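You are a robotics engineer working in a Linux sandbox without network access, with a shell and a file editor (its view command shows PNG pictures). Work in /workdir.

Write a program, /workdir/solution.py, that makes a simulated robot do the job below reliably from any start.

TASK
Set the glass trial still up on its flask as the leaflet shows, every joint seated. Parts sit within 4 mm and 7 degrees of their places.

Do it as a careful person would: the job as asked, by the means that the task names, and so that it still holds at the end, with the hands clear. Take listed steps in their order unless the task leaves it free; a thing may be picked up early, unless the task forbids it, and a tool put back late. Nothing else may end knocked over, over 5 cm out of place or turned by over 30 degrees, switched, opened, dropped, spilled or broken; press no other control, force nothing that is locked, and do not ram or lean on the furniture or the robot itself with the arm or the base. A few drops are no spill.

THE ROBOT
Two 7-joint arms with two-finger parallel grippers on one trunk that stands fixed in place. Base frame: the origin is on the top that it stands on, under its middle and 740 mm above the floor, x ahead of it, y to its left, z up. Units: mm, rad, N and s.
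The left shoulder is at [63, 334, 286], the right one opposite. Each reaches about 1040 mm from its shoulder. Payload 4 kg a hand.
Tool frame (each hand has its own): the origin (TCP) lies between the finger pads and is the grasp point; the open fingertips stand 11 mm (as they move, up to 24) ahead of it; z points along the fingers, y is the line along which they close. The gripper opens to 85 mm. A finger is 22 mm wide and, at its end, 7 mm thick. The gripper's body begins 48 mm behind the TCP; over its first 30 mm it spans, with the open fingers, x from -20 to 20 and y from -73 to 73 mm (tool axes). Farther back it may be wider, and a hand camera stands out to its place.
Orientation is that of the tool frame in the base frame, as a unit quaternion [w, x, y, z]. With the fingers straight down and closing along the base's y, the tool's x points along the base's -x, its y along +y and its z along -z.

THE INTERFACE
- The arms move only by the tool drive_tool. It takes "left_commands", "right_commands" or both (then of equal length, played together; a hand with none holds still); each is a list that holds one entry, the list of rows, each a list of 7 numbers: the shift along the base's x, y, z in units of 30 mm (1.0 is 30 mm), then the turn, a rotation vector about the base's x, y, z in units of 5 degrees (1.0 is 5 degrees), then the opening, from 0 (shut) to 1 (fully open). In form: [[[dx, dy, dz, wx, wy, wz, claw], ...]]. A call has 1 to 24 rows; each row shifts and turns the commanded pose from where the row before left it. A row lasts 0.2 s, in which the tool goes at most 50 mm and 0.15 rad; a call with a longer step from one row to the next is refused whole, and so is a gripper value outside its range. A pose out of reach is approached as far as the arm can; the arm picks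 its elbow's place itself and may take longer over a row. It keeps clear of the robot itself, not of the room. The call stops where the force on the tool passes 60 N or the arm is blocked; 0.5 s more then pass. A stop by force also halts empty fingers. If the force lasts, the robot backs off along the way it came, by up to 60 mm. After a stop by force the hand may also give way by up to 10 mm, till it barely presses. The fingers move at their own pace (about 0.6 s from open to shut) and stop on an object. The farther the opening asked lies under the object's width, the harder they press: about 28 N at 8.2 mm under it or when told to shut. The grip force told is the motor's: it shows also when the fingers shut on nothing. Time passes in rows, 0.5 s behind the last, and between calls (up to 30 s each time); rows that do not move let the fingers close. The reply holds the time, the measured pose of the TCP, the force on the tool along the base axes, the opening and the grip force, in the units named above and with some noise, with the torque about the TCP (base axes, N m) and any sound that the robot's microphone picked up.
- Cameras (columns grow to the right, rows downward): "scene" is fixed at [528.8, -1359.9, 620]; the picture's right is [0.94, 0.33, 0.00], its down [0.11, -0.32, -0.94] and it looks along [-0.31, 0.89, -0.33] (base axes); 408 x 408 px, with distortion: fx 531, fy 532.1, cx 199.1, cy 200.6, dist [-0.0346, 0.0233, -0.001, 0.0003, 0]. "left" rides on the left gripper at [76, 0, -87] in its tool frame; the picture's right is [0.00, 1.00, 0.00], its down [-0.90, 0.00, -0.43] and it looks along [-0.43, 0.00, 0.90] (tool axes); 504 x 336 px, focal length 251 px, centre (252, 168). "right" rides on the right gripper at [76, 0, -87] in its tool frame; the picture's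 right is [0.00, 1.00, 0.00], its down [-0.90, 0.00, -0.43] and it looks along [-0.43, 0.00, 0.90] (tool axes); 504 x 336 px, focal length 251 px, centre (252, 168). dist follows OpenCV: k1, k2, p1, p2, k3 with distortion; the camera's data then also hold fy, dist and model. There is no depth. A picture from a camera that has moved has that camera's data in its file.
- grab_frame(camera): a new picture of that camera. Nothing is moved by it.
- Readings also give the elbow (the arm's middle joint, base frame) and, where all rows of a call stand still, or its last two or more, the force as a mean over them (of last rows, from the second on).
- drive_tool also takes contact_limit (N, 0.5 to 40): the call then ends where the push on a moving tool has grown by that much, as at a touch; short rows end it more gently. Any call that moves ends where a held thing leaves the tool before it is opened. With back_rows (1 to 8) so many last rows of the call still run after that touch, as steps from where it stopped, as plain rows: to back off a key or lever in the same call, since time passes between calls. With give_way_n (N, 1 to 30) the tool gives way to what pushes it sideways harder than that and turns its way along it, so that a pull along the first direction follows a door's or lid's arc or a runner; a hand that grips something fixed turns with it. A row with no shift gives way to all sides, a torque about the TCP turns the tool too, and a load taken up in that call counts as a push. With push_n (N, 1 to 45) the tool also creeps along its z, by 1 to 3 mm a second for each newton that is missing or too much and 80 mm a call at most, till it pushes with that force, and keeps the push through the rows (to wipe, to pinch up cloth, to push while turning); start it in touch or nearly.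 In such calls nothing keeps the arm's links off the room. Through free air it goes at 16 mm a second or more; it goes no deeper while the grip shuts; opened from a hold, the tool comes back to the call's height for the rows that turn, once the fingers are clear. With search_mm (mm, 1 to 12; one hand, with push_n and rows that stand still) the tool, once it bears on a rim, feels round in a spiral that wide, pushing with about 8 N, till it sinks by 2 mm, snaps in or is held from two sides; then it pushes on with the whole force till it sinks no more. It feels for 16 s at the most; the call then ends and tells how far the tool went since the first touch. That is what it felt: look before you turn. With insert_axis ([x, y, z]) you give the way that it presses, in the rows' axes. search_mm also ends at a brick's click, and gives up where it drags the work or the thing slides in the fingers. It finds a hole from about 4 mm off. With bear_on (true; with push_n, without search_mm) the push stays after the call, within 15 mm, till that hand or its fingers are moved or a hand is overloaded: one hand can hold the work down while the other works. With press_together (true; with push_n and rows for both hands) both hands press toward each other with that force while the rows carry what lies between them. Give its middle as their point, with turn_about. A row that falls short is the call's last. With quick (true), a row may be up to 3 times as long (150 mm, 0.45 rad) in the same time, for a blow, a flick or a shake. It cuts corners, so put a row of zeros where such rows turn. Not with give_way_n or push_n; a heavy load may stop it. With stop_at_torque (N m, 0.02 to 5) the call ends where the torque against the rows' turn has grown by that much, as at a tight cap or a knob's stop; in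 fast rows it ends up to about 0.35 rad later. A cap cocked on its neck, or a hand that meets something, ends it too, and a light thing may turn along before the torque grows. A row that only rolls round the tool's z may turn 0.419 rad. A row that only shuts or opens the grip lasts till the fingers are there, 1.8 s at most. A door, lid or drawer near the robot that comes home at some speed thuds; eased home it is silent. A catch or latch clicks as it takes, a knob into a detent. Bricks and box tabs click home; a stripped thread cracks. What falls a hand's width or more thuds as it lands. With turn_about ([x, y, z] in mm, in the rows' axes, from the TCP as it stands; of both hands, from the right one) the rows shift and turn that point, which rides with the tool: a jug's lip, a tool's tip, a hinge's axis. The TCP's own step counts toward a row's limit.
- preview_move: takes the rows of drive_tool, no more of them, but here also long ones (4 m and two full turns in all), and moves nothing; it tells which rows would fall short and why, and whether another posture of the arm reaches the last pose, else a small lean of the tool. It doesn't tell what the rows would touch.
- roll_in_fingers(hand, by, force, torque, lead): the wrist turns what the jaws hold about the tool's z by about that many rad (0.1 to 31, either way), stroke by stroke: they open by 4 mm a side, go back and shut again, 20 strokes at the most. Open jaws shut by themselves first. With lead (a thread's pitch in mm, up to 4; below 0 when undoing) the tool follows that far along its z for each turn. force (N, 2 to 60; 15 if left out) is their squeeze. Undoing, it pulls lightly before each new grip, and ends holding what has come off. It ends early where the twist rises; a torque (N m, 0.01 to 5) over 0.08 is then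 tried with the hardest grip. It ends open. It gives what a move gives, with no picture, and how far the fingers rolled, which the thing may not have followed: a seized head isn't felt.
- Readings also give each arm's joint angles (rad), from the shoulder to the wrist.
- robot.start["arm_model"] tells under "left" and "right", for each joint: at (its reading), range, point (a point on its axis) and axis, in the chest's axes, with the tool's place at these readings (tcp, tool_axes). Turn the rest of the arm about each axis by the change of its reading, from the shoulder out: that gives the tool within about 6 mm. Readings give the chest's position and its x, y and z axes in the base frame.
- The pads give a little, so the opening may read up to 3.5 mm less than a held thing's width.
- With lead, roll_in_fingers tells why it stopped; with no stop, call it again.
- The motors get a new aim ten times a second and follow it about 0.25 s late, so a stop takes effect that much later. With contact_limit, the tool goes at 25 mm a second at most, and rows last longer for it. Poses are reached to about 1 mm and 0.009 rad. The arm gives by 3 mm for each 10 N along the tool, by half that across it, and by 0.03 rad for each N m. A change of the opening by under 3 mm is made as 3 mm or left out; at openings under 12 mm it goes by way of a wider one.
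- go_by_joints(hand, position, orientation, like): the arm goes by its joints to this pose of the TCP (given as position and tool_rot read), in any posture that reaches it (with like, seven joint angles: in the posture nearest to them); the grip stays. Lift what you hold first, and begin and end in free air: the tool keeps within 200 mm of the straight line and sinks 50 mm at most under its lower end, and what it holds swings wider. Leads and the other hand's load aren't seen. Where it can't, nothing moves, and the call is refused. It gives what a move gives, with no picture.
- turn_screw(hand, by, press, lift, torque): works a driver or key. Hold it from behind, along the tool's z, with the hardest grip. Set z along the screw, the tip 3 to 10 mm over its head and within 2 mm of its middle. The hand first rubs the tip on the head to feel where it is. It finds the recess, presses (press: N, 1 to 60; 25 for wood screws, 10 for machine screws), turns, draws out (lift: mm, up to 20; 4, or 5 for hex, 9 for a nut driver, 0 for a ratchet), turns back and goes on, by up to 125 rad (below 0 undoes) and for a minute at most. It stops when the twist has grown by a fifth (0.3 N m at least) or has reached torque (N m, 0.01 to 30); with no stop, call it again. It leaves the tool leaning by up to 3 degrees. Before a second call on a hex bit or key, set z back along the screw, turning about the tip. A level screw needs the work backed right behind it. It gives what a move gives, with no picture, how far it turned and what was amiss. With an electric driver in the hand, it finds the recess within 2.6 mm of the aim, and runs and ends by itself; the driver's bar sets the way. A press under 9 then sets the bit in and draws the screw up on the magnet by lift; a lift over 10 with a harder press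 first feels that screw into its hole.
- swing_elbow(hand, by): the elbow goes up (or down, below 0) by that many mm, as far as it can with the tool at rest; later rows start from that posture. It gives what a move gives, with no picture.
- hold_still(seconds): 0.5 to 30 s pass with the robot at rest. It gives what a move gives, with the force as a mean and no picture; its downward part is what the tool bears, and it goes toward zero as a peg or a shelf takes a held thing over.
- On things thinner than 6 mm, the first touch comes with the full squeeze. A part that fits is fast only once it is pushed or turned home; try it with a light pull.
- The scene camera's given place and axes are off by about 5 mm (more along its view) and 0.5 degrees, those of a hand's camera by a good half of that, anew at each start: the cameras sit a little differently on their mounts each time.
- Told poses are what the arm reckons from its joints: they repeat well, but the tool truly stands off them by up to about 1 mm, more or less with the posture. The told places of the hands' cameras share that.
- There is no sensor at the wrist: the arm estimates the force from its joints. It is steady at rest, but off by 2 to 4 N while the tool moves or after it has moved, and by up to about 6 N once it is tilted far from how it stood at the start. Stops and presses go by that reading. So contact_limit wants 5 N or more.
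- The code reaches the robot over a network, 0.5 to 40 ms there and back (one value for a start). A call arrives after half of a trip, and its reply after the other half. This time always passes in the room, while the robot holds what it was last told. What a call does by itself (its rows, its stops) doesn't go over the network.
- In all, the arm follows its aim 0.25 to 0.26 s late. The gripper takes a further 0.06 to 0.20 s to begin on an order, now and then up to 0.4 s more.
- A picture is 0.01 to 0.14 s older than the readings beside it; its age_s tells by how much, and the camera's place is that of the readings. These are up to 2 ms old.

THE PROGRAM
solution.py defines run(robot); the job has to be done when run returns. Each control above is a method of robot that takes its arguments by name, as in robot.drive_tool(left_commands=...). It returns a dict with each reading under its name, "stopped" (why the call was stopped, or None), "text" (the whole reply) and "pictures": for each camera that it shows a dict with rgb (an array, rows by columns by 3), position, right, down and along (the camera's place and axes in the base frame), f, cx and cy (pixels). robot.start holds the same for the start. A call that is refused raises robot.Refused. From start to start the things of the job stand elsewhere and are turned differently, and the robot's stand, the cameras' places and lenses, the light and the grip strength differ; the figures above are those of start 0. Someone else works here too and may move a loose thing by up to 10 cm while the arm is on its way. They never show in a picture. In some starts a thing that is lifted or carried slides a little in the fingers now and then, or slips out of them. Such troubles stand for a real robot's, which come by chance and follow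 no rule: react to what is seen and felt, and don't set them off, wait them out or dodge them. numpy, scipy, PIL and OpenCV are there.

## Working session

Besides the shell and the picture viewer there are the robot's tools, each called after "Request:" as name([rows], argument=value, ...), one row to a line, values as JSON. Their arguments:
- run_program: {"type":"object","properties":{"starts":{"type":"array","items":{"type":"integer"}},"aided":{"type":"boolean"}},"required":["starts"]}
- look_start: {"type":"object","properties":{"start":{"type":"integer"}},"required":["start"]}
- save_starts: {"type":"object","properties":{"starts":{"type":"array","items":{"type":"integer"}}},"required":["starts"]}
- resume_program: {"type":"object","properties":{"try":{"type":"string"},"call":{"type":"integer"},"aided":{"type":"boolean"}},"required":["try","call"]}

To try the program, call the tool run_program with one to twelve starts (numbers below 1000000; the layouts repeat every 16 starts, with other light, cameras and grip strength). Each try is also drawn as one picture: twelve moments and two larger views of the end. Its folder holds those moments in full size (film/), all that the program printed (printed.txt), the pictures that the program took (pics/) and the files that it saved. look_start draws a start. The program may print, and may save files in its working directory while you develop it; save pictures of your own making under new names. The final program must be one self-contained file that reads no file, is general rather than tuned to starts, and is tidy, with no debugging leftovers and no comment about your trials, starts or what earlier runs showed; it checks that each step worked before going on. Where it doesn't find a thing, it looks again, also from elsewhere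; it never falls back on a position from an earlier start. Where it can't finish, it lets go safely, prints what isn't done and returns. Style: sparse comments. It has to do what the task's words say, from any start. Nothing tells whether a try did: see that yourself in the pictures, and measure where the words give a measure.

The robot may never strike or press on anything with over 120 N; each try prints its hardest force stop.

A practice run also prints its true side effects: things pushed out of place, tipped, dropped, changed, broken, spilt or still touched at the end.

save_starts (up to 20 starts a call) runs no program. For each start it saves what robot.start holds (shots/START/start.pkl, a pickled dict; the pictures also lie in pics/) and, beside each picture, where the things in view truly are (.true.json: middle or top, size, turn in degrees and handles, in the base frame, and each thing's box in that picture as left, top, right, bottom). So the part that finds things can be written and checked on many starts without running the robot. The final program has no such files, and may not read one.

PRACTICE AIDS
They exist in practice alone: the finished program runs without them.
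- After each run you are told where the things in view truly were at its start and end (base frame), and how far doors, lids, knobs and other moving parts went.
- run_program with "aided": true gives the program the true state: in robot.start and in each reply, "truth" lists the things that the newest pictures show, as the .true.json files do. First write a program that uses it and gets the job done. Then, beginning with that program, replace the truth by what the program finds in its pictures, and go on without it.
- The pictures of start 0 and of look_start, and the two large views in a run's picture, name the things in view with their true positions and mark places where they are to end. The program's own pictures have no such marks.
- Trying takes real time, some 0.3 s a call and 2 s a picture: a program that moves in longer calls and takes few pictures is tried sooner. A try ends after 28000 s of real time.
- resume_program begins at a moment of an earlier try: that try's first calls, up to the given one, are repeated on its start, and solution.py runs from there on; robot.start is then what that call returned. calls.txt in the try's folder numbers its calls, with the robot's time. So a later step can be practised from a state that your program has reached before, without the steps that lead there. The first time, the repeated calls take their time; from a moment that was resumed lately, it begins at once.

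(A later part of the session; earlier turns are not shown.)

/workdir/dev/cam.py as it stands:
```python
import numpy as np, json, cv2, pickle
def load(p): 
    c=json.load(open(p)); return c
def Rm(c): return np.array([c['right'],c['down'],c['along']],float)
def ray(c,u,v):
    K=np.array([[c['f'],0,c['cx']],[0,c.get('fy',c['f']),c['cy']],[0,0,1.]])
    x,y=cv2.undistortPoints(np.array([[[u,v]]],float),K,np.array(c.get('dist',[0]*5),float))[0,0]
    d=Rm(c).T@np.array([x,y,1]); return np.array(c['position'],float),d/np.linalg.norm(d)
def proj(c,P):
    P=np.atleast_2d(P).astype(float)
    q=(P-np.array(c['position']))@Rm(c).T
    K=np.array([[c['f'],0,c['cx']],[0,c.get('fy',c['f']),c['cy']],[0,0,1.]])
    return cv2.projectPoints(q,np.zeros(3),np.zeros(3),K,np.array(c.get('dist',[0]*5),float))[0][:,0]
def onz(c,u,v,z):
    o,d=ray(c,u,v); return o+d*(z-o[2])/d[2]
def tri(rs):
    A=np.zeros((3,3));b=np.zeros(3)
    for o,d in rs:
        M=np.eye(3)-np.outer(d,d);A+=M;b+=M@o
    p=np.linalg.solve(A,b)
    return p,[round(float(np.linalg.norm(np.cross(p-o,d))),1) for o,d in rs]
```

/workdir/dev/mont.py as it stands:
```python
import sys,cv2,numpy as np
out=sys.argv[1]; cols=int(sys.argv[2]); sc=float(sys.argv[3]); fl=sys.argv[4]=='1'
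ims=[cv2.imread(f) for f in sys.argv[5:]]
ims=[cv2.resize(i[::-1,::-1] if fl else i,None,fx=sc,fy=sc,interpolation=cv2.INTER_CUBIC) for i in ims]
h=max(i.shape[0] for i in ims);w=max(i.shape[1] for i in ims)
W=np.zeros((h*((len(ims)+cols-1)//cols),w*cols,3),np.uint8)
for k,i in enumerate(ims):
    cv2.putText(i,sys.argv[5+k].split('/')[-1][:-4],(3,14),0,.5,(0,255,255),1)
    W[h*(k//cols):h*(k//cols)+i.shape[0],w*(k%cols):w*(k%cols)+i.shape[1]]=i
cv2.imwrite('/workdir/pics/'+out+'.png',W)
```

```bash
cd /workdir; cat dev/rect.py; python3 dev/mont.py m1 3 1.25 1 runs/003_start1/leaf1_{0,1,2,3,4,5}.png
```

```text
from cam import *
def rect(pk,x,y0,y1,z0,z1,s=7):
    c=pickle.load(open(pk,'rb')) if isinstance(pk,str) else pk
    Y,Z=np.meshgrid(np.arange(y0,y1,1/s),np.arange(z1,z0,-1/s))
    uv=proj(c,np.c_[np.full(Y.size,x),Y.ravel(),Z.ravel()]).reshape(*Y.shape,2).astype(np.float32)
    im=cv2.remap(np.ascontiguousarray(c['rgb'][:,:,::-1]),uv[...,0]-.5,uv[...,1]-.5,cv2.INTER_CUBIC)
    for z in range(int(np.ceil(z0/5)*5),z1,5):
        r=int((z1-z)*s); cv2.line(im,(0,r),(14 if z%10==0 else 7,r),(0,0,255),1);cv2.line(im,(im.shape[1]-10,r),(im.shape[1],r),(0,0,255),1)
        if z%10==0: cv2.putText(im,str(z),(15,r+4),0,.4,(0,0,255),1)
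    for y in range(int(np.ceil(y0/5)*5),y1,5):
        r=int((y-y0)*s); cv2.line(im,(r,0),(r,14 if y%10==0 else 7),(0,0,255),1)
        if y%20==0: cv2.putText(im,str(y),(r-12,26),0,.4,(0,0,255),1)
    return im
if __name__=='__main__':
    R='../runs/004_start1/'
    ims=[rect(R+f'v{v:02d}.pkl',165,y-w,y+w,40,165,6) for v,y,w in[(5,5,22),(6,71,22),(7,137,22),(13,-305,22),(14,-371,28),(15,-437,22),(16,-502,15)]]
    cv2.imwrite('../pics/a.png',np.hstack(ims))
```

View /workdir/pics/m1.png

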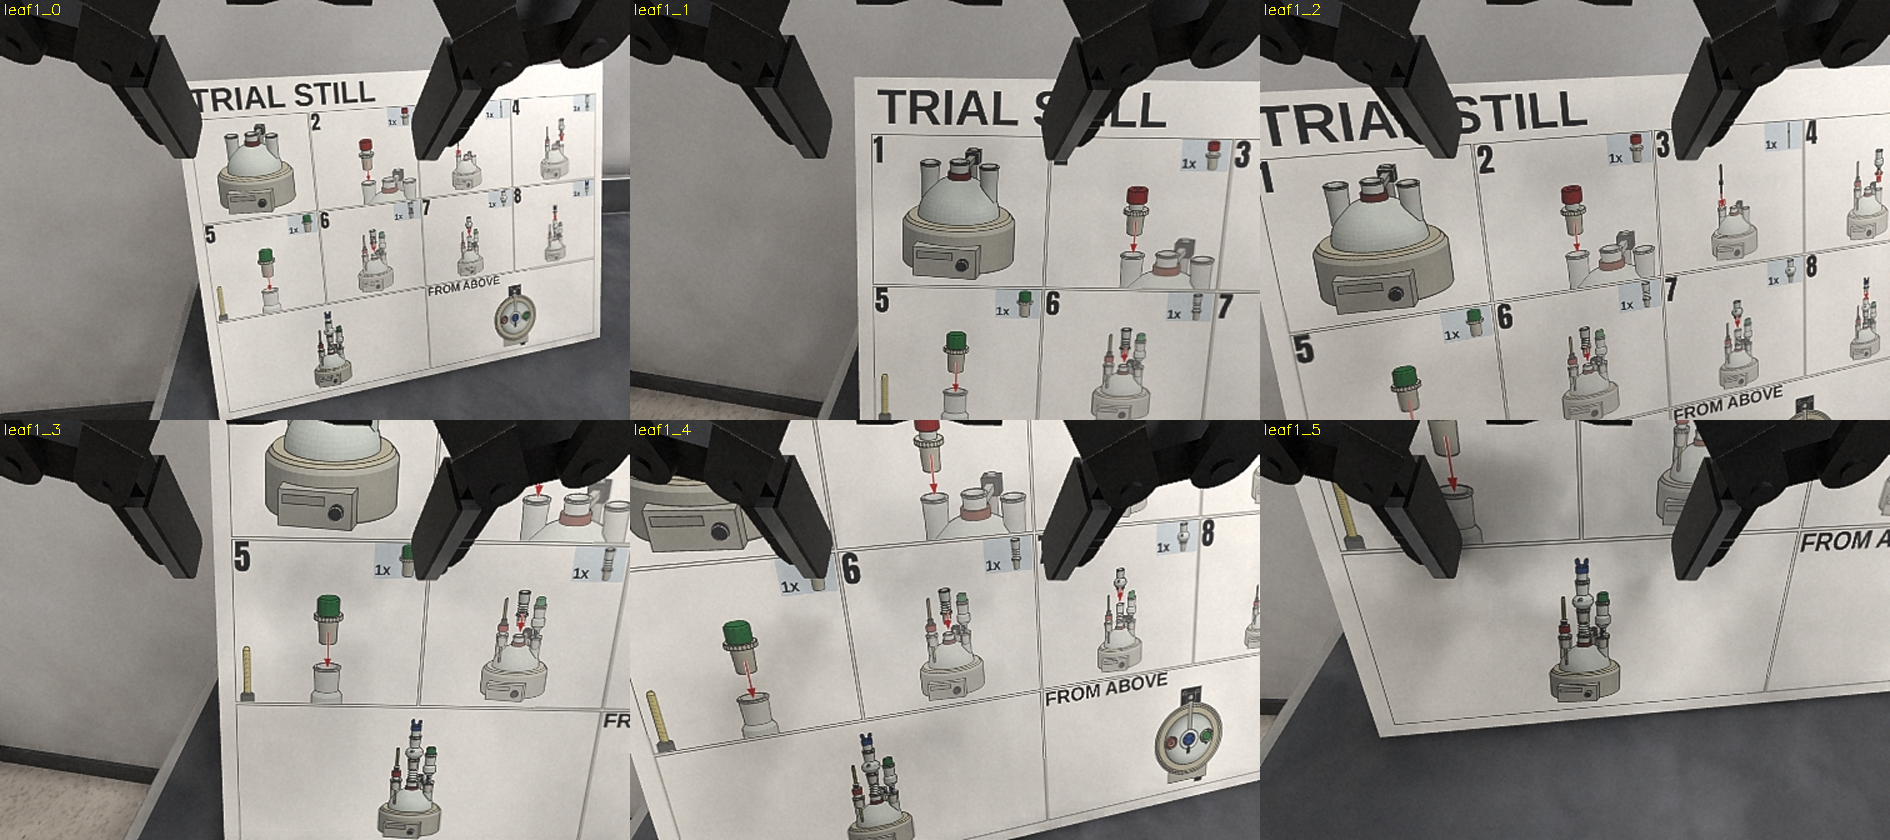

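```bash
cd /workdir; wc dev/core.py; cat dev/core.py | sed -n 1,420p
```

```text
  591  3168 27449 dev/core.py
"""Sets the trial still up on its flask, with the left arm and its hand camera. Units: mm and degrees."""
from dataclasses import dataclass, field
from itertools import product

import cv2
import numpy as np
from scipy.optimize import least_squares
from scipy.spatial.transform import Rotation

WHITE, BLACK, RED, GREEN, BLUE, YELLOW, LIGHT_BLUE = range(7)


def pose(position=(0, 0, 0), turn=(0, 0, 0)):
    """A 4 x 4 pose from a position (mm) and a rotation vector (degrees)."""
    matrix = np.eye(4)
    matrix[:3, :3] = Rotation.from_rotvec(np.radians(turn)).as_matrix()
    matrix[:3, 3] = position
    return matrix


def upright(position=(0, 0, 0), yaw=0):
    return pose(position, (0, 0, yaw))


def apply(matrix, points):
    return np.asarray(points) @ matrix[:3, :3].T + matrix[:3, 3]


def rod(colour, start, start_radius, end, end_radius):
    across = np.linalg.svd(np.subtract(end, start)[None])[2][1:]
    angle = np.linspace(0, 2 * np.pi, 48, endpoint=False)
    circle = np.c_[np.cos(angle), np.sin(angle)] @ across
    return colour, np.r_[start + start_radius * circle, end + end_radius * circle]


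def band(colour, low, low_radius, high, high_radius=None):
    return rod(colour, (0, 0, low), low_radius, (0, 0, high), high_radius or low_radius)


def block(colour, xs, ys, zs):
    return colour, np.array([(x, y, z) for x in xs for y in ys for z in zs], float)


def rim(top):
    return [band(WHITE, top - 0.8, 13.1, top), band(BLACK, top - 0.01, 9.6, top)]


def moved(solids, matrix):
    return [(colour, apply(matrix, cloud)) for colour, cloud in solids]


class View:
    def __init__(self, picture, mount):
        r, g, b = np.asarray(picture['rgb'], np.float32).transpose(2, 0, 1)
        tints = [r - g - abs(g - b), g - np.maximum(r, b), b - np.maximum(r, g), np.minimum(r, g) - b]
        self.layers = [(r + g + b) / 3, -(r + g + b) / 3, *np.maximum(tints, 0), np.clip(4 * tints[2] - 20, 0, b)]
        self.size = np.array(r.shape[::-1])
        self.told = np.eye(4)
        self.told[:3] = np.array([picture[k] for k in ('right', 'down', 'along', 'position')]).T
        self.focal, self.centre = picture['f'], np.array([picture['cx'], picture['cy']])
        self.camera = self.told @ mount
        self.slopes = {}

    def pixels(self, points):
        local = (points - self.camera[:3, 3]) @ self.camera[:3, :3]
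        return self.focal * local[..., :2] / np.maximum(local[..., 2:], 1) + self.centre

    def match(self, points, inward, colours, blur):
        """For each set of outline points, the mean strength (up to 1) of the edges under them."""
        if blur not in self.slopes:
            soft = [cv2.GaussianBlur(layer, (0, 0), blur) * float(np.hypot(blur, 1) / 8) for layer in self.layers]
            self.slopes[blur] = np.vstack([np.dstack([cv2.Sobel(s, -1, 1, 0), cv2.Sobel(s, -1, 0, 1)]) for s in soft])
        flat = np.clip(self.pixels(points), 0, self.size - 1)
        flat[..., 1] += colours * self.size[1]
        slope = cv2.remap(self.slopes[blur], flat.astype(np.float32), None, cv2.INTER_LINEAR)
        step = slope[..., 0] * inward[:, 0] + slope[..., 1] * inward[:, 1]
        return (step / (abs(step) + 12)).mean(-1)

    def outline(self, solids, where):
        """Points on the solids' visible outline, with their inward directions in the picture and their colours."""
        shapes = []
        for colour, cloud in moved(solids, where):
            flat = self.pixels(cloud)
            order = cv2.convexHull(flat.astype(np.float32), returnPoints=False)[:, 0]
            sides = flat[np.roll(order, -1)] - flat[order]
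            length = np.linalg.norm(sides, axis=1) + 1e-6
            inward = sides[:, ::-1] * (-1, 1) / length[:, None]
            ends = np.cumsum(length)
            along = np.arange(0, ends[-1], max(1.5, ends[-1] / 120))
            k = np.searchsorted(ends, along)
            rest = ((ends[k] - along) / length[k])[:, None]
            points = rest * cloud[order[k]] + (1 - rest) * cloud[np.roll(order, -1)[k]]
            distance = np.linalg.norm(cloud.mean(0) - self.camera[:3, 3])
            shapes.append((colour, distance, points, inward[k], inward, (inward * flat[order]).sum(1)))
        found = []
        for colour, distance, points, normals, _, _ in shapes:
            shown = np.ones(len(points), bool)
            for other_colour, other_distance, other, _, inward, bounds in shapes:
                if other is not points and (other_colour == colour or other_distance < distance - 1):
                    shown &= (self.pixels(points) @ inward.T < bounds - 1).any(1)
            found.append((points[shown], normals[shown], np.full(shown.sum(), colour)))
        return [np.concatenate(column) for column in zip(*found)]

    def shows(self, points):
        """Whether the points lie in the part of the picture that the fingers never cover."""
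        flat = self.pixels(points) / self.size
        return ((flat > 0.03) & (flat < (0.97, 0.6))).all(-1)


def fit(views, solids, guess, spread, pivot=0):
    """The pose near the guess whose outline lies best on the pictures' edges, and its match.

    The spread is the guess's doubt along and about its own axes (mm, degrees); it turns about the pivot's height.
    """
    random = np.random.default_rng(0)
    spread = np.array(spread, float)
    free = np.flatnonzero(spread)
    solids = moved(solids, pose((0, 0, -pivot)))
    base = best = guess @ pose((0, 0, pivot))
    mean, cov = np.zeros(len(free)), np.eye(len(free))
    for blur, counts in ((2.0, (1200, 400, 400, 400)), (1.2, (300,) * 4), (0.7, (300,) * 4)):
        outlines = [view.outline(solids, best) for view in views]
        cov = cov + np.diag(np.minimum(1, 0.3 * blur / spread[free]) ** 2)
        for count in counts:
            draws = np.r_[[mean], random.multivariate_normal(mean, cov, count)]
            moves = np.zeros((len(draws), 6))
            moves[:, free] = draws * spread[free]
            turns = base[:3, :3] @ Rotation.from_rotvec(np.radians(moves[:, 3:])).as_matrix() @ best[:3, :3].T
            shifts = apply(base, moves[:, :3])[:, None]
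            match = np.mean([view.match((points - best[:3, 3]) @ turns.transpose(0, 2, 1) + shifts, *rest, blur)
                             for view, (points, *rest) in zip(views, outlines)], 0)
            elite = np.argsort(0.002 * (draws ** 2).sum(1) - match)[:30]
            mean = draws[elite[:10]].mean(0)
            cov = 1.5 * (draws[elite] - mean).T @ (draws[elite] - mean) / len(elite)
        move = moves[elite[:10]].mean(0)
        best = base @ pose(move[:3], move[3:])
    return best @ pose((0, 0, -pivot)), match[elite[0]]


def fit_spin(views, solids, marks, where, span):
    """Turns a pose about its own axis, by the span at most, till the marks lie on the pictures' edges."""
    def match(angle, blur):
        total = 0
        for view in views:
            points, *rest = view.outline(solids + marks, where @ upright(yaw=angle))
            total += len(points) * view.match(points[None], *rest, blur)[0]
        return total

    angles = np.arange(-span, span + 1, 3.0)
    rough = angles[np.argmax([match(angle, 1.2) for angle in angles])]
    angles = rough + np.arange(-4, 4.1, 0.5)
    matches = np.array([match(angle, 0.7) for angle in angles])
    return where @ upright(yaw=np.average(angles, weights=np.exp(matches - matches.max())))


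def search(views, solids, height, count=3):
    """The likeliest places of upright solids whose origin is at this height, best first, each with its match."""
    tile = np.array([(x, y, 0) for x in np.arange(-24, 24, 3) for y in np.arange(-24, 24, 3)], float)
    top = (0, 0, max(cloud[:, 2].max() for _, cloud in solids))
    peaks = []
    for middle in [np.array((x, y, height), float) for x in range(24, 360, 48) for y in range(-720, 480, 48)]:
        scores = []
        for view in views:
            if view.shows(middle + top) and view.shows(middle):
                points, *rest = view.outline(solids, pose(middle))
                scores.append(view.match(points[::2] + tile[:, None], *(r[::2] for r in rest), 1.2))
        if scores:
            score = np.sum(scores, 0) / (len(scores) + 0.3)
            peaks.append((score.max(), middle + tile[score.argmax()]))
    found = []
    for _, place in sorted(peaks, key=lambda peak: -peak[0])[:count]:
        seeing = [view for view in views if view.shows(place + top) and view.shows(place)] or views
        found.append(fit(seeing, solids, pose(place), (2, 2, 0, 0, 0, 0)))
    return sorted(found, key=lambda entry: -entry[1])


WORKING_YAW = -112.5


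@dataclass(eq=False)
class Part:
    """A part's frame has z along its axis, its origin under the collar and x toward the still's front."""
    name: str
    crown: list
    body: list
    stem: list
    length: float
    height: float
    grip: float
    width: float
    seat: object
    marks: list = field(default_factory=list)
    rack: float = 50
    yaw: float = WORKING_YAW
    tilts: tuple = (0, 10, 20, 30, 40)

    @property
    def shown(self):
        return self.crown + self.body


CONE = [band(WHITE, -24, 7.7, 0, 9.4)]
COLLAR = [band(WHITE, 0, 13.5, 4)]
BARB = [rod(BLUE, (0, 6, 30), 3.3, (0, 7.7, 37.6), 3.3), rod(BLUE, (0, 7.7, 37.6), 4.1, (0, 9.8, 45.4), 3.2),
        rod(LIGHT_BLUE, (0, 9.8, 45.4), 3.1, (0, 9.83, 45.5), 3.1)]
LEFT_NECK, CENTRE_NECK, RIGHT_NECK = NECKS = (0, -40, 136), (0, 0, 140), (0, 40, 136)
CLAMPED_NECK = rim(140) + [band(RED, 118.5, 15, 125)]
SIDE_NECKS = moved(rim(0), pose(LEFT_NECK)) + moved(rim(0), pose(RIGHT_NECK))
CONTROL_BOX = [block(WHITE, (60, 89), (-43, 43), (1, 42))]

ADAPTER = Part('thermometer adapter', [band(RED, 14, 11, 28)], COLLAR, CONE, 24, 28, 26, 21, LEFT_NECK)
THERMOMETER = Part('thermometer', [band(YELLOW, 12, 3, 61), band(BLACK, 0, 6.5, 12)], [],
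                   [band(YELLOW, -82, 3, 0), band(RED, -93, 3, -82)], 94, 62, 36, 6, ADAPTER, rack=97, tilts=(36, 30, 44))
FUNNEL = Part('feed funnel', rim(76), COLLAR, CONE, 24, 76, 65, 24, RIGHT_NECK,
              marks=[block(BLUE, (10.4, 17.7), (-2, 2), (6.7, 23))], tilts=(25, 35, 15))
STOPPER = Part('stopper', [band(GREEN, 6, 10, 21)], COLLAR, CONE, 24, 21, 24, 21, FUNNEL, tilts=(15, 25, 5, 35))
COLUMN = Part('packed column', rim(56), COLLAR, CONE, 24, 56, 48, 24, CENTRE_NECK)
HEAD = Part('still head', rim(60), [band(YELLOW, 13, 16, 16, 18.3)], COLLAR + CONE, 24, 60, 55, 24, COLUMN,
            marks=[rod(BLACK, (17.6, 0, 27.8), 3.7, (29.7, 0, 32.6), 3.7)], yaw=WORKING_YAW - 45, tilts=(20, 30, 40))
COLD_FINGER = Part('cold finger', [band(BLUE, 19.7, 12, 30.3)], COLLAR, CONE + [band(WHITE, -43, 4.5, -24)], 44, 46, 29, 24, HEAD,
                   marks=BARB + moved(BARB, upright(yaw=180)))
LEAFLET_ORDER = [ADAPTER, THERMOMETER, FUNNEL, STOPPER, COLUMN, HEAD, COLD_FINGER]

PARKED_JOINTS = [0, -0.45, 1.3, 1.75, 0.45, 1.55, -1.0]
WORKING_JOINTS = [0.8, 0.15, 0, 1.7, 0, 1.3, -0.8]
SURVEYS = [[((250, 110, 290), -180, 18), ((250, -90, 290), -180, 18), ((250, -260, 260), -160, 25), ((270, -380, 230), -135, 40)],
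           [((300, -330, 240), -150, 30), ((300, -160, 270), -180, 25), ((300, 20, 270), -180, 25), ((280, 220, 290), -180, 15)]]
SEEN = 0.36


class Trouble(Exception):
    pass


def tool_pose(position, yaw, tilt):
    """Fingers down, the camera looking along the yaw, and the fingers raised toward that way by the tilt."""
    return upright(position, yaw) @ pose(turn=(0, -tilt, 0)) @ np.diag([-1, 1, -1, 1])


def raised(matrix, by):
    return pose((0, 0, by)) @ matrix


def placed(matrix, position):
    return pose(position - matrix[:3, 3]) @ matrix


def yaw_of(matrix):
    return np.degrees(np.arctan2(-matrix[0, 1], matrix[1, 1]))


def wrap(angle, period=360):
    return (angle + period / 2) % period - period / 2


def rows_between(start, end, claw, step=40, turn_step=7.5):
    shift = end[:3, 3] - start[:3, 3]
    turn = np.degrees(Rotation.from_matrix(end[:3, :3] @ start[:3, :3].T).as_rotvec())
    count = int(np.ceil(max(np.linalg.norm(shift) / step, np.linalg.norm(turn) / turn_step, 1)))
    return [[float(value) for value in (*(shift / count / 30), *(turn / count / 5), claw)]] * count


class Hand:
    def __init__(self, robot):
        self.robot, self.reply = robot, robot.start
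        self.aim, self.claw = self.tool, 1.0
        self.mount = np.eye(4)

    @property
    def tool(self):
        w, *xyz = self.reply['left_tool_rot']
        return pose(self.reply['left_position'], np.degrees(Rotation.from_quat([*xyz, w]).as_rotvec()))

    @property
    def width(self):
        return self.reply['left_gripper_width']

    def go_by_joints(self, side, target, like):
        *xyz, w = Rotation.from_matrix(target[:3, :3]).as_quat().tolist()
        self.reply = self.robot.go_by_joints(hand=side, position=target[:3, 3].tolist(), orientation=[w, *xyz], like=like)
        self.aim = self.tool

    def park_other_arm(self):
        start = self.robot.start
        model = start['arm_model']['right']
        chest = np.eye(4)
        chest[:3] = np.c_[np.transpose(start['chest axes']), start['chest position']]
        target = np.eye(4)
        target[:3] = np.c_[np.transpose(model['tool_axes']), model['tcp']]
        for angle, at, point, axis in list(zip(PARKED_JOINTS, model['at'], model['point'], model['axis']))[::-1]:
            target = pose(point, np.degrees(angle - at) * np.array(axis)) @ pose(np.negative(point)) @ target
        self.go_by_joints('right', chest @ target, PARKED_JOINTS)

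    def drive(self, rows, **limits):
        for first in range(0, len(rows), 24):
            self.reply = self.robot.drive_tool(left_commands=[rows[first:first + 24]], **limits)
            if self.reply['stopped']:
                break

    def try_move(self, target, step=40, **limits):
        self.drive(rows_between(self.aim, target, self.claw, step), **limits)
        miss = np.linalg.inv(target) @ self.tool
        turn = np.degrees(Rotation.from_matrix(miss[:3, :3]).as_rotvec())
        arrived = not self.reply['stopped'] and np.linalg.norm(miss[:3, 3]) < 4 and np.linalg.norm(turn) < 3
        # Half of a small miss is taken as drift of the commanded pose, the rest as noise.
        self.aim = target @ pose(miss[:3, 3] / 2, turn / 2) if arrived else self.tool
        return arrived

    def move(self, target, step=40):
        if not self.try_move(target, step):
            raise Trouble(self.reply['stopped'] or 'the arm fell short')

    def reaches(self, targets):
        rows = [row for start, end in zip([self.aim] + targets, targets) for row in rows_between(start, end, self.claw, 1e4, 360)]
        return 'left hand would fall short' not in self.robot.preview_move(left_commands=[rows])

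    def set_opening(self, width):
        self.claw = width / 85
        self.drive(rows_between(self.aim, self.aim, self.claw))

    def press(self):
        """Pushes down with about 10 N, by the arm's own give, and eases off."""
        low = raised(self.aim, -5)
        self.drive(rows_between(self.aim, low, self.claw, 1.5) + rows_between(low, self.aim, self.claw, 2.5))
        self.aim = self.tool

    def look(self):
        return View(self.robot.grab_frame(camera='left')['pictures']['left'], self.mount)


class Job:
    def __init__(self, robot):
        self.hand = Hand(robot)
        self.flask = None
        self.places = {}
        self.seated = []
        self.holding = self.held = None
        self.spin = 0

    def seat_of(self, part):
        if isinstance(part.seat, Part):
            return upright(self.places[part.seat][:3, 3] + (0, 0, part.seat.height), yaw_of(self.flask))
        return self.flask @ pose(part.seat)

    @property
    def ceiling(self):
        return max([CENTRE_NECK[2]] + [where[2, 3] + part.height for part, where in self.places.items()
                                       if self.on_flask(where)])

    def on_flask(self, where):
        return np.linalg.norm(where[:2, 3] - self.flask[:2, 3]) < 60

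    @property
    def lane(self):
        """The x at which the hand travels along the bench, in front of the racks and the flask."""
        return self.flask[0, 3] + 125

    def clear_out(self):
        """Brings the hand up and out to the lane."""
        hand = self.hand
        x, y, z = hand.aim[:3, 3]
        near_flask = np.hypot(x - self.flask[0, 3], y - self.flask[1, 3]) < 110
        height = max(z, self.ceiling + 42 if near_flask else 190)
        if height > z + 1:
            hand.try_move(raised(hand.aim, height - z), 20)
        if x < self.lane - 10:
            hand.try_move(placed(hand.aim, (self.lane, y + np.clip(self.flask[1, 3] - y, -50, 50) * (not near_flask), height)))

    def survey(self, stations):
        views = []
        self.hand.claw = 1.0
        for station in stations:
            self.hand.try_move(tool_pose(*station))
            views.append(self.hand.look())
        return views

    def find_flask(self):
        """The camera is not calibrated yet, so each picture is searched by itself."""
        for stations in SURVEYS:
            views = self.survey(stations)
            finds = []
            for view in views:
                for where, _ in search([view], CLAMPED_NECK, 0, 1):
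                    where = fit_spin([view], CLAMPED_NECK, SIDE_NECKS + CONTROL_BOX, where, 180)
                    finds.append(fit([view], CLAMPED_NECK + SIDE_NECKS, where, (3, 3, 3, 0, 0, 2)))
            where, match = max(finds, key=lambda find: find[1], default=(None, 0))
            if match > SEEN and self.calibrate(upright((*where[:2, 3], 0), yaw_of(where))):
                return views
        raise Trouble('the flask was not found')

    def calibrate(self, flask):
        """Finds the flask's exact place and the camera's seat on its mount from the necks, seen from four sides."""
        views = []
        for yaw, tilt, height in ((-112.5, 25, 55), (-112.5, 0, 65), (-180, 20, 55), (-230, 0, 65)):
            self.hand.try_move(tool_pose(apply(flask, CENTRE_NECK) + (0, 0, height), yaw, tilt))
            views.append(self.hand.look())

        def misfit(x):
            errors = []
            for view in views:
                view.camera = view.told @ pose(x[:3], x[3:6])
            for view, neck, pixel in sightings:
                errors.extend(view.pixels(apply(flask @ upright(x[6:9], x[9]), neck)) - pixel)
            return np.r_[errors, x / (3, 3, 6, 0.3, 0.3, 0.3, 20, 20, 0.5, 20)]

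        for doubt in ((7, 7, 5, 0, 0, 3), (4, 4, 2, 0, 0, 2)):
            sightings = []
            for view in views:
                rough, _ = fit([view], CLAMPED_NECK + SIDE_NECKS, flask, doubt)
                for neck in NECKS:
                    where, match = fit([view], rim(0), rough @ pose(neck), (1.5, 1.5, 0, 0, 0, 0))
                    if match > SEEN:
                        sightings.append((view, neck, view.pixels(where[:3, 3])))
            x = least_squares(misfit, np.zeros(10), loss='cauchy').x
            agreeing = (abs(misfit(x)[:-10]).reshape(-1, 2).max(1) < 1.5).sum()
            flask = upright((*apply(flask, x[6:9])[:2], 0), yaw_of(flask) + x[9])
        self.hand.mount, self.flask = pose(x[:3], x[3:6]), flask
        return agreeing >= 8

    def find_parts(self, views):
```

```bash
cd /workdir; sed -n '421,$p' dev/core.py; cat dev/hook.py; cat dev/b.sh; ls runs | tr '\n' ' '
```

```text
        for view in views:
            view.camera = view.told @ self.hand.mount
        finds = [(match, part, where) for part in LEAFLET_ORDER if part not in self.places
                 for where, match in search(views, part.shown, part.rack)]
        for match, part, where in sorted(finds, key=lambda find: -find[0]):
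            taken = any(np.linalg.norm(where[:2, 3] - other[:2, 3]) < 25 for other in self.places.values())
            if match > SEEN and part not in self.places and not taken and not self.on_flask(where):
                where = where @ upright(yaw=yaw_of(self.flask))
                if part.marks:
                    near = [view for view in views if view.shows(where[:3, 3])]
                    where = fit_spin(near, part.shown, part.marks, where, 90 if part is COLD_FINGER else 180)
                self.places[part] = where

    def locate(self, part):
        for stations in SURVEYS:
            if part not in self.places:
                self.clear_out()
                self.find_parts(self.survey(stations))
        if part not in self.places:
            raise Trouble('it was not found')

    def grasp_pose(self, part, yaw, tilt):
        """The sockets have eight flats, so the yaw is kept square to them."""
        where = self.places[part]
        return tool_pose(apply(where, (0, 0, part.grip)), yaw_of(where) + yaw, tilt) @ pose((0, 0, -8))

    def choose_grasp(self, part):
        square = 45 * round(wrap(yaw_of(self.flask) - yaw_of(self.places[part])) / 45)
        for margin, turn, tilt in product((8, 0), (0, -45, 45, -90), part.tilts):
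            grasp = self.grasp_pose(part, part.yaw + square + turn, tilt)
            around = [pose(np.multiply(margin, way)) @ grasp for way in ((-1, -1, 0), (-1, 1, 0), (0, 0, -1))]
            if self.hand.reaches([placed(grasp, self.hand.aim[:3, 3]), raised(grasp, 60), *around]):
                return part.yaw + square + turn, tilt
        raise Trouble('it is out of reach')

    def pick(self, part):
        hand = self.hand
        self.locate(part)
        self.clear_out()
        x, y, _ = self.places[part][:3, 3]
        height = self.ceiling + 42 if self.on_flask(self.places[part]) else 200
        hand.claw = (part.width + 22) / 85
        hand.try_move(tool_pose((self.lane, np.clip(y, self.flask[1, 3] - 140, None), height), WORKING_YAW, 0))
        choice = self.choose_grasp(part)
        above = raised(self.grasp_pose(part, *choice), 50)
        if above[2, 3] < height - 10:
            hand.try_move(placed(above, (x + 20, y + np.clip(hand.aim[1, 3] - y, -40, 40), height)))
        hand.move(above)
        view = hand.look()
        where, match = fit([view], part.shown, self.places[part], (3, 3, 0, 0, 0, 0))
        if match < SEEN:
            del self.places[part]
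            raise Trouble('it is not where it was seen')
        if part.marks:
            where = fit_spin([view], part.shown, part.marks, where, 9)
        self.places[part] = where
        grasp = self.grasp_pose(part, *choice)
        hand.move(raised(grasp, 30))
        if not hand.try_move(grasp, 10, contact_limit=10):
            raise Trouble('the fingers met something on the way down')
        hand.set_opening(0)
        if abs(hand.width - part.width) > 3:
            hand.set_opening(part.width + 22)
            raise Trouble('the grip is not right')
        hand.aim = hand.tool
        self.spin = wrap(yaw_of(where) - yaw_of(hand.tool))
        self.held = np.linalg.inv(hand.tool) @ where @ upright(yaw=-self.spin)
        self.held[1, 3] = 0
        self.holding = part
        del self.places[part]
        hand.move(raised(hand.aim, min(part.length, 47) + 12), 10)

    def carry(self, target, step=40):
        """Moves the held part's frame to the target."""
        self.hand.try_move(target @ np.linalg.inv(self.held), step)
        self.check_grip()

    def check_grip(self):
        if self.hand.width < self.holding.width - 3.5:
            self.holding = None
            raise Trouble('it slipped out of the fingers')

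    def inspect(self):
        """Measures, over the bare bench, how the part sits in the fingers."""
        hand, part = self.hand, self.holding
        self.clear_out()
        self.carry(upright((self.lane + 30, self.flask[1, 3] - 50, part.length + 115), WORKING_YAW))
        view = hand.look()
        solids = part.shown + part.stem
        marks = moved(part.marks, upright(yaw=self.spin))
        where, match = fit([view], solids + marks, hand.tool @ self.held, (3, 0.8, 3, 1, 3, 0), part.grip)
        if match < 0.8 * SEEN:
            raise Trouble('it is not seen clearly in the fingers')
        self.held = np.linalg.inv(hand.tool) @ where
        if part.marks:
            turned = fit_spin([view], solids, part.marks, where @ upright(yaw=self.spin), 30)
            self.spin = wrap(yaw_of(turned) - yaw_of(where))
            off_flat = wrap(self.spin + WORKING_YAW, 45)
            if part is not COLD_FINGER and abs(off_flat) < 5:
                self.spin -= off_flat
        return self.crown_in_hand(view)

    def crown_in_hand(self, view):
        where, _ = fit([view], self.holding.crown, self.hand.tool @ self.held, (0, 1, 3, 0, 0, 0))
        return apply(np.linalg.inv(self.hand.tool), where[:3, 3])

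    def insert(self, socket):
        hand, part = self.hand, self.holding
        crown = self.inspect()
        seat = socket @ upright(yaw=-self.spin if part.marks else WORKING_YAW)
        over = raised(seat, max(self.ceiling - seat[2, 3], 0) * self.on_flask(seat) + part.length + 14)
        self.carry(placed(over, (self.lane + 20, *over[1:3, 3])))
        self.carry(over)
        self.carry(raised(seat, part.length + 6), 20)
        if np.linalg.norm(self.crown_in_hand(hand.look()) - crown) > 1.3:
            self.carry(over, 20)
            raise Trouble('it slid in the fingers')
        hand.try_move(raised(seat, -6) @ np.linalg.inv(self.held), 5, contact_limit=8)
        self.check_grip()
        if abs((hand.tool @ self.held)[2, 3] - seat[2, 3]) > 3:
            hand.try_move(raised(hand.aim, over[2, 3] - (hand.tool @ self.held)[2, 3]), 10)
            raise Trouble('it did not go home')
        hand.press()
        hand.set_opening(part.width + 10)
        self.holding = None
        self.places[part] = socket
        hand.aim = hand.tool
        hand.try_move(raised(hand.aim, 45), 15)

    def check_seated(self, part):
        hand, seat = self.hand, self.seat_of(part)
        views = [hand.look()]
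        if part.marks:
            hand.try_move(raised(hand.aim, max(self.ceiling + 42 - hand.aim[2, 3], 0)))
            hand.try_move(tool_pose(apply(seat, (30, 0, 0))[:2].tolist() + [hand.aim[2, 3]], yaw_of(seat) - 180, 25))
            views.append(hand.look())
        where, match = fit(views, part.crown, seat, (2, 2, 0, 0, 0, 0))
        if match < 0.8 * SEEN:
            del self.places[part]
            raise Trouble('it is not in its socket')
        if part.marks:
            where = fit_spin(views, part.shown, part.marks, where, 30)
        self.places[part] = where
        if np.linalg.norm(where[:3, 3] - seat[:3, 3]) > 3 or abs(wrap(yaw_of(where) - yaw_of(seat))) > 3.5:
            raise Trouble('it sits askew')

    def set_up(self, part):
        for _ in range(6):
            try:
                if self.holding is None:
                    self.pick(part)
                self.insert(self.seat_of(part))
                self.check_seated(part)
                self.seated.append(part)
                return
            except Trouble as trouble:
                print(f'{part.name}: {trouble}')


def run(robot):
    job = Job(robot)
    job.hand.park_other_arm()
    job.hand.go_by_joints('left', tool_pose(*SURVEYS[0][0]), WORKING_JOINTS)
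    views = job.find_flask()
    job.find_parts(views)
    for part in LEAFLET_ORDER:
        if job.holding is None and (part.seat in job.seated or not isinstance(part.seat, Part)):
            job.set_up(part)
    job.clear_out()
    missing = [part.name for part in LEAFLET_ORDER if part not in job.seated]
    print('Not done: ' + ', '.join(missing) if missing else 'The still is set up.')


import sys as _sys, json as _json
np.set_printoptions(precision=1, suppress=True, linewidth=200)
_LOG = open('log.txt', 'w')
def _log(*a): print(*a, file=_LOG, flush=True)
_MID={'thermometer adapter':(0,0,2),'thermometer':(0,0,-16),'feed funnel':(1.5,0,26),'stopper':(0,0,-1.5),'packed column':(0,0,16),'still head':(6,0,18),'cold finger':(0,0,1)}
_ST={'part':None,'truth':None,'n':0}
def _who(n=2):
    f=_sys._getframe(n); o=[]
    while f and len(o)<2:
        if f.f_code.co_name not in('drive','try_move','move','carry','<listcomp>','look','set_opening','<lambda>') and not f.f_code.co_name.startswith('_'): o.append(f.f_code.co_name)
        f=f.f_back
    return o[0] if o else ''
def _tr():
    T=[t for t in (_ST['truth'] or []) if t['name']==_ST['part']]
    return f" | true {np.array(T[0]['centre'])-_MID[T[0]['name']]} y{T[0]['yaw']-90:.0f} t{T[0]['tilt']}" if T else ''
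def _ps(w): return f"{w[:3,3]} yaw {yaw_of(w):.1f} lean {np.degrees(w[:2,2])} "
_fit,_spin=fit,fit_spin
def fit(*a,**k):
    w,m=_fit(*a,**k); c=_who()
    if c not in('search','calibrate','search_lying'): _log('    fit',c,_ps(w),f'm {m:.2f} moved {w[:3,3]-a[2][:3,3]}',_tr())
    return w,m
def fit_spin(*a,**k):
    w=_spin(*a,**k); _log('    spin',_who(),f'{yaw_of(w):.1f} from {yaw_of(a[3]):.1f}',_tr()); return w
class _R:
    def __init__(s,r): s._r=r; s.start=r.start; s.Refused=r.Refused
    def __getattr__(s,n):
        f=getattr(s._r,n)
        def _g(**k):
            _ST['n']+=1
            try: r=f(**k)
            except s.Refused as e: _log('REFUSED',n,e); raise
            if r.get('truth'): _ST['truth']=r['truth']
            if n=='preview_move': _log('  preview',r['text'][:130]); return r
            if n=='grab_frame': _log(f"  #{_ST['n']} PIC",_who()); return r
            ex=[l[:110] for l in r['text'].split('\n') if not l.startswith(('left','right','chest','clock','pictures','truth'))]
            _log(f"  #{_ST['n']} {r['clock']:.0f}s {_who()} {r['left_position']} F{r['left_force']} w{r['left_gripper_width']}",*ex)
            return r
        return _g
def _wrap(name,after=None):
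    f=getattr(Job,name)
    def _g(s,*a,**k):
        if name=='set_up': _ST['part']=a[0].name; _log('=====',a[0].name)
        try: r=f(s,*a,**k)
        except Trouble as e: _log('!! TROUBLE',name,e); raise
        if after: after(s)
        return r
    setattr(Job,name,_g)
_wrap('calibrate',lambda s:_log('CAL mount',s.hand.mount[:3,3],'flask',_ps(s.flask)))
_wrap('find_parts',lambda s:[_log('FOUND',p.name,_ps(w)) for p,w in s.places.items()])
for _n in('set_up','pick','insert','check_seated'): _wrap(_n)
_run=run
def run(robot): _run(_R(robot))
cd /workdir; cat dev/core.py dev/hook.py > solution.py; python3 -m py_compile solution.py && echo built
002_start1 003_start1 003_start3 004_start1 005_start1 006_start0 006_start2 006_start3 006_start4 006_start5 006_start8 007_start10 007_start11 007_start12 007_start13 007_start6 007_start7 007_start8 007_start9 008_start6 009_start14 010_start15 010_start16 010_start17 010_start18 010_start19 010_start20 010_start21 010_start22 010_start23 010_start24 010_start25 010_start26 011_start18 011_start20 011_start26 011_start27 011_start28 011_start29 011_start30 011_start31 011_start32 011_start33 011_start34 011_start35 
```

```bash
cd /workdir; ls; ls dev; ls shots | tr '\n' ' '; ls runs/011_start26 runs/011_start26/pics | head -60; python3 - <<'E'
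import json,glob
for s in range(16):
    for f in glob.glob(f'shots/{s}/pics/*scene.true.json'):
        T=json.load(open(f))
        T=T if isinstance(T,list) else T.get('things',T)
        print(s,[(t['name'],t.get('centre'),t.get('size'),t.get('yaw'),t.get('tilt')) for t in T if 'leaf' in t['name']])
E
```

```text
__pycache__
dev
pics
runs
shots
solution.py
start0
b.sh
cam.py
core.py
e1.py
e2.py
e3.py
e4.py
e5.py
e6.py
hook.py
kin.py
lib.py
models.py
mont.py
mounts.pkl
off.py
plans.txt
pm.py
rect.py
sum.py
t1.py
t2.py
t3.py
t4.py
t5.py
v1.py
v10.py
v2.py
v3.py
v4.py
v5.py
v6.py
v7.py
v8.py
v9.py
vis.py
0 1 10 11 12 13 14 15 2 3 4 5 6 7 8 9 runs/011_start26:
calls.txt
film
film.png
log.txt
pics
printed.txt
solution.py

runs/011_start26/pics:
000_left.json
000_left.png
000_right.json
000_right.png
000_scene.json
000_scene.png
006_left.json
006_left.png
008_left.json
008_left.png
010_left.json
010_left.png
013_left.json
013_left.png
015_left.json
015_left.png
018_left.json
018_left.png
020_left.json
020_left.png
022_left.json
022_left.png
030_left.json
030_left.png
040_left.json
040_left.png
044_left.json
044_left.png
050_left.json
050_left.png
057_left.json
057_left.png
066_left.json
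066_left.png
071_left.json
071_left.png
077_left.json
077_left.png
086_left.json
086_left.png
095_left.json
095_left.png
100_left.json
100_left.png
106_left.json
106_left.png
109_left.json
109_left.png
116_left.json
116_left.png
0 []
1 []
2 []
3 []
4 []
5 []
6 []
7 []
8 []
9 []
10 []
11 []
12 []
13 []
14 []
15 []
```

```bash
cd /workdir; cat dev/off.py; cat dev/sum.py; ls runs/003_start1 runs/003_start1/pics; ls dev/*.py
```

```text
import sys,glob,json,re,time; sys.path.insert(0,'/workdir/dev')
from core import *
np.set_printoptions(precision=1,suppress=True,linewidth=170)
def pic(f):
    d=json.load(open(f[:-4]+'.json')); d['rgb']=cv2.imread(f)[:,:,::-1]; return d
def pics(run): return sorted(glob.glob(f'/workdir/runs/{run}/pics/*_left.png'))[1:]
def mount(run):
    m=re.search(r'CAL mount \[(.*?)\]',open(f'/workdir/runs/{run}/log.txt').read())
    return pose([float(x) for x in m[1].split()]) if m else np.eye(4)
def draw(v,rgb,solids,T,sc=3,pad=25):
    im=cv2.resize(np.ascontiguousarray(rgb[:,:,::-1]),None,fx=sc,fy=sc,interpolation=cv2.INTER_CUBIC)
    uv=v.pixels(v.outline(solids,T)[0])
    for u in uv: cv2.circle(im,tuple(int(round(x)) for x in ((u+.5)*sc-.5)*8),5,(255,0,255),-1,cv2.LINE_AA,3)
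    a=np.maximum(uv.min(0)-pad,0).astype(int)*sc; b=(uv.max(0)+pad).astype(int)*sc
    return im[a[1]:b[1],a[0]:b[0]][::-1,::-1]
def sheet(ims,name='m1',cols=7):
    h=max(i.shape[0] for i in ims);w=max(i.shape[1] for i in ims)
    W=np.zeros((h*((len(ims)+cols-1)//cols),w*min(cols,len(ims)),3),np.uint8)
    for k,i in enumerate(ims): W[h*(k//cols):h*(k//cols)+i.shape[0],w*(k%cols):w*(k%cols)+i.shape[1]]=i
    cv2.imwrite(f'/workdir/pics/{name}.png',W)
PN={p.name:p for p in LEAFLET_ORDER}
def records(run):
    """(part, caller, [picture files], fitted pose, truth pose, truth tilt)"""
    P=pics(run); i=-1; part=None; o=[]; got=[]
    for l in open(f'/workdir/runs/{run}/log.txt'):
        if l.startswith('====='): part=PN[l[6:].strip()]
        if ' PIC ' in l: i+=1; got.append(P[i])
        m=re.match(r'    fit (pick|inspect|check_seated) \[(.*?)\] yaw (\S+) lean \[(.*?)\].*true \[(.*?)\] y(\S+) t(\S+)',l)
        if m:
            f=lambda t:np.array([float(x) for x in t.split()]); ln=f(m[4])
            o.append((part,m[1],got[-2:] if m[1]=='check_seated' and part.marks else got[-1:],pose(f(m[2]),(-ln[1],ln[0],0))@upright(yaw=float(m[3])),upright(f(m[5]),float(m[6])),float(m[7])))
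    return o
def runs(*pre): return [d.split('/')[-1] for p in pre for d in sorted(glob.glob(f'/workdir/runs/{p}_start*'))]
import sys,glob,re
for f in sorted(glob.glob(f'/workdir/runs/{sys.argv[1]}_start*/log.txt'),key=lambda f:int(re.findall(r'start(\d+)',f)[0])):
    part=''; o=[]
    for l in open(f):
        if l.startswith('====='): part=l[6:].strip()[-8:]
        if l.startswith('!!') or 'REFUSED' in l or 'heard' in l or ('stopped' in l and not re.search(r'insert|pick',l)): o.append(part+': '+l.strip()[:150])
        m=re.search(r'fit inspect.*moved \[(.*?)\]',l)
        if m and sum(float(x)**2 for x in m[1].split())>2.8**2: o.append(part+' JUMP '+m[1])
    print(f.split('/')[-2],*o,sep='\n    ')
runs/003_start1:
calls.txt
film
film.png
leaf1_0.pkl
leaf1_0.png
leaf1_1.pkl
leaf1_1.png
leaf1_2.pkl
leaf1_2.png
leaf1_3.pkl
leaf1_3.png
leaf1_4.pkl
leaf1_4.png
leaf1_5.pkl
leaf1_5.png
pics
printed.txt
sc.pkl
sc.png
solution.py

runs/003_start1/pics:
000_left.json
000_left.png
000_right.json
000_right.png
000_scene.json
000_scene.png
004_right.json
004_right.png
006_right.json
006_right.png
008_right.json
008_right.png
011_right.json
011_right.png
013_right.json
013_right.png
015_right.json
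015_right.png
016_scene.json
016_scene.png
dev/cam.py
dev/core.py
dev/e1.py
dev/e2.py
dev/e3.py
dev/e4.py
dev/e5.py
dev/e6.py
dev/hook.py
dev/kin.py
dev/lib.py
dev/models.py
dev/mont.py
dev/off.py
dev/pm.py
dev/rect.py
dev/sum.py
dev/t1.py
dev/t2.py
dev/t3.py
dev/t4.py
dev/t5.py
dev/v1.py
dev/v10.py
dev/v2.py
dev/v3.py
dev/v4.py
dev/v5.py
dev/v6.py
dev/v7.py
dev/v8.py
dev/v9.py
dev/vis.py
```

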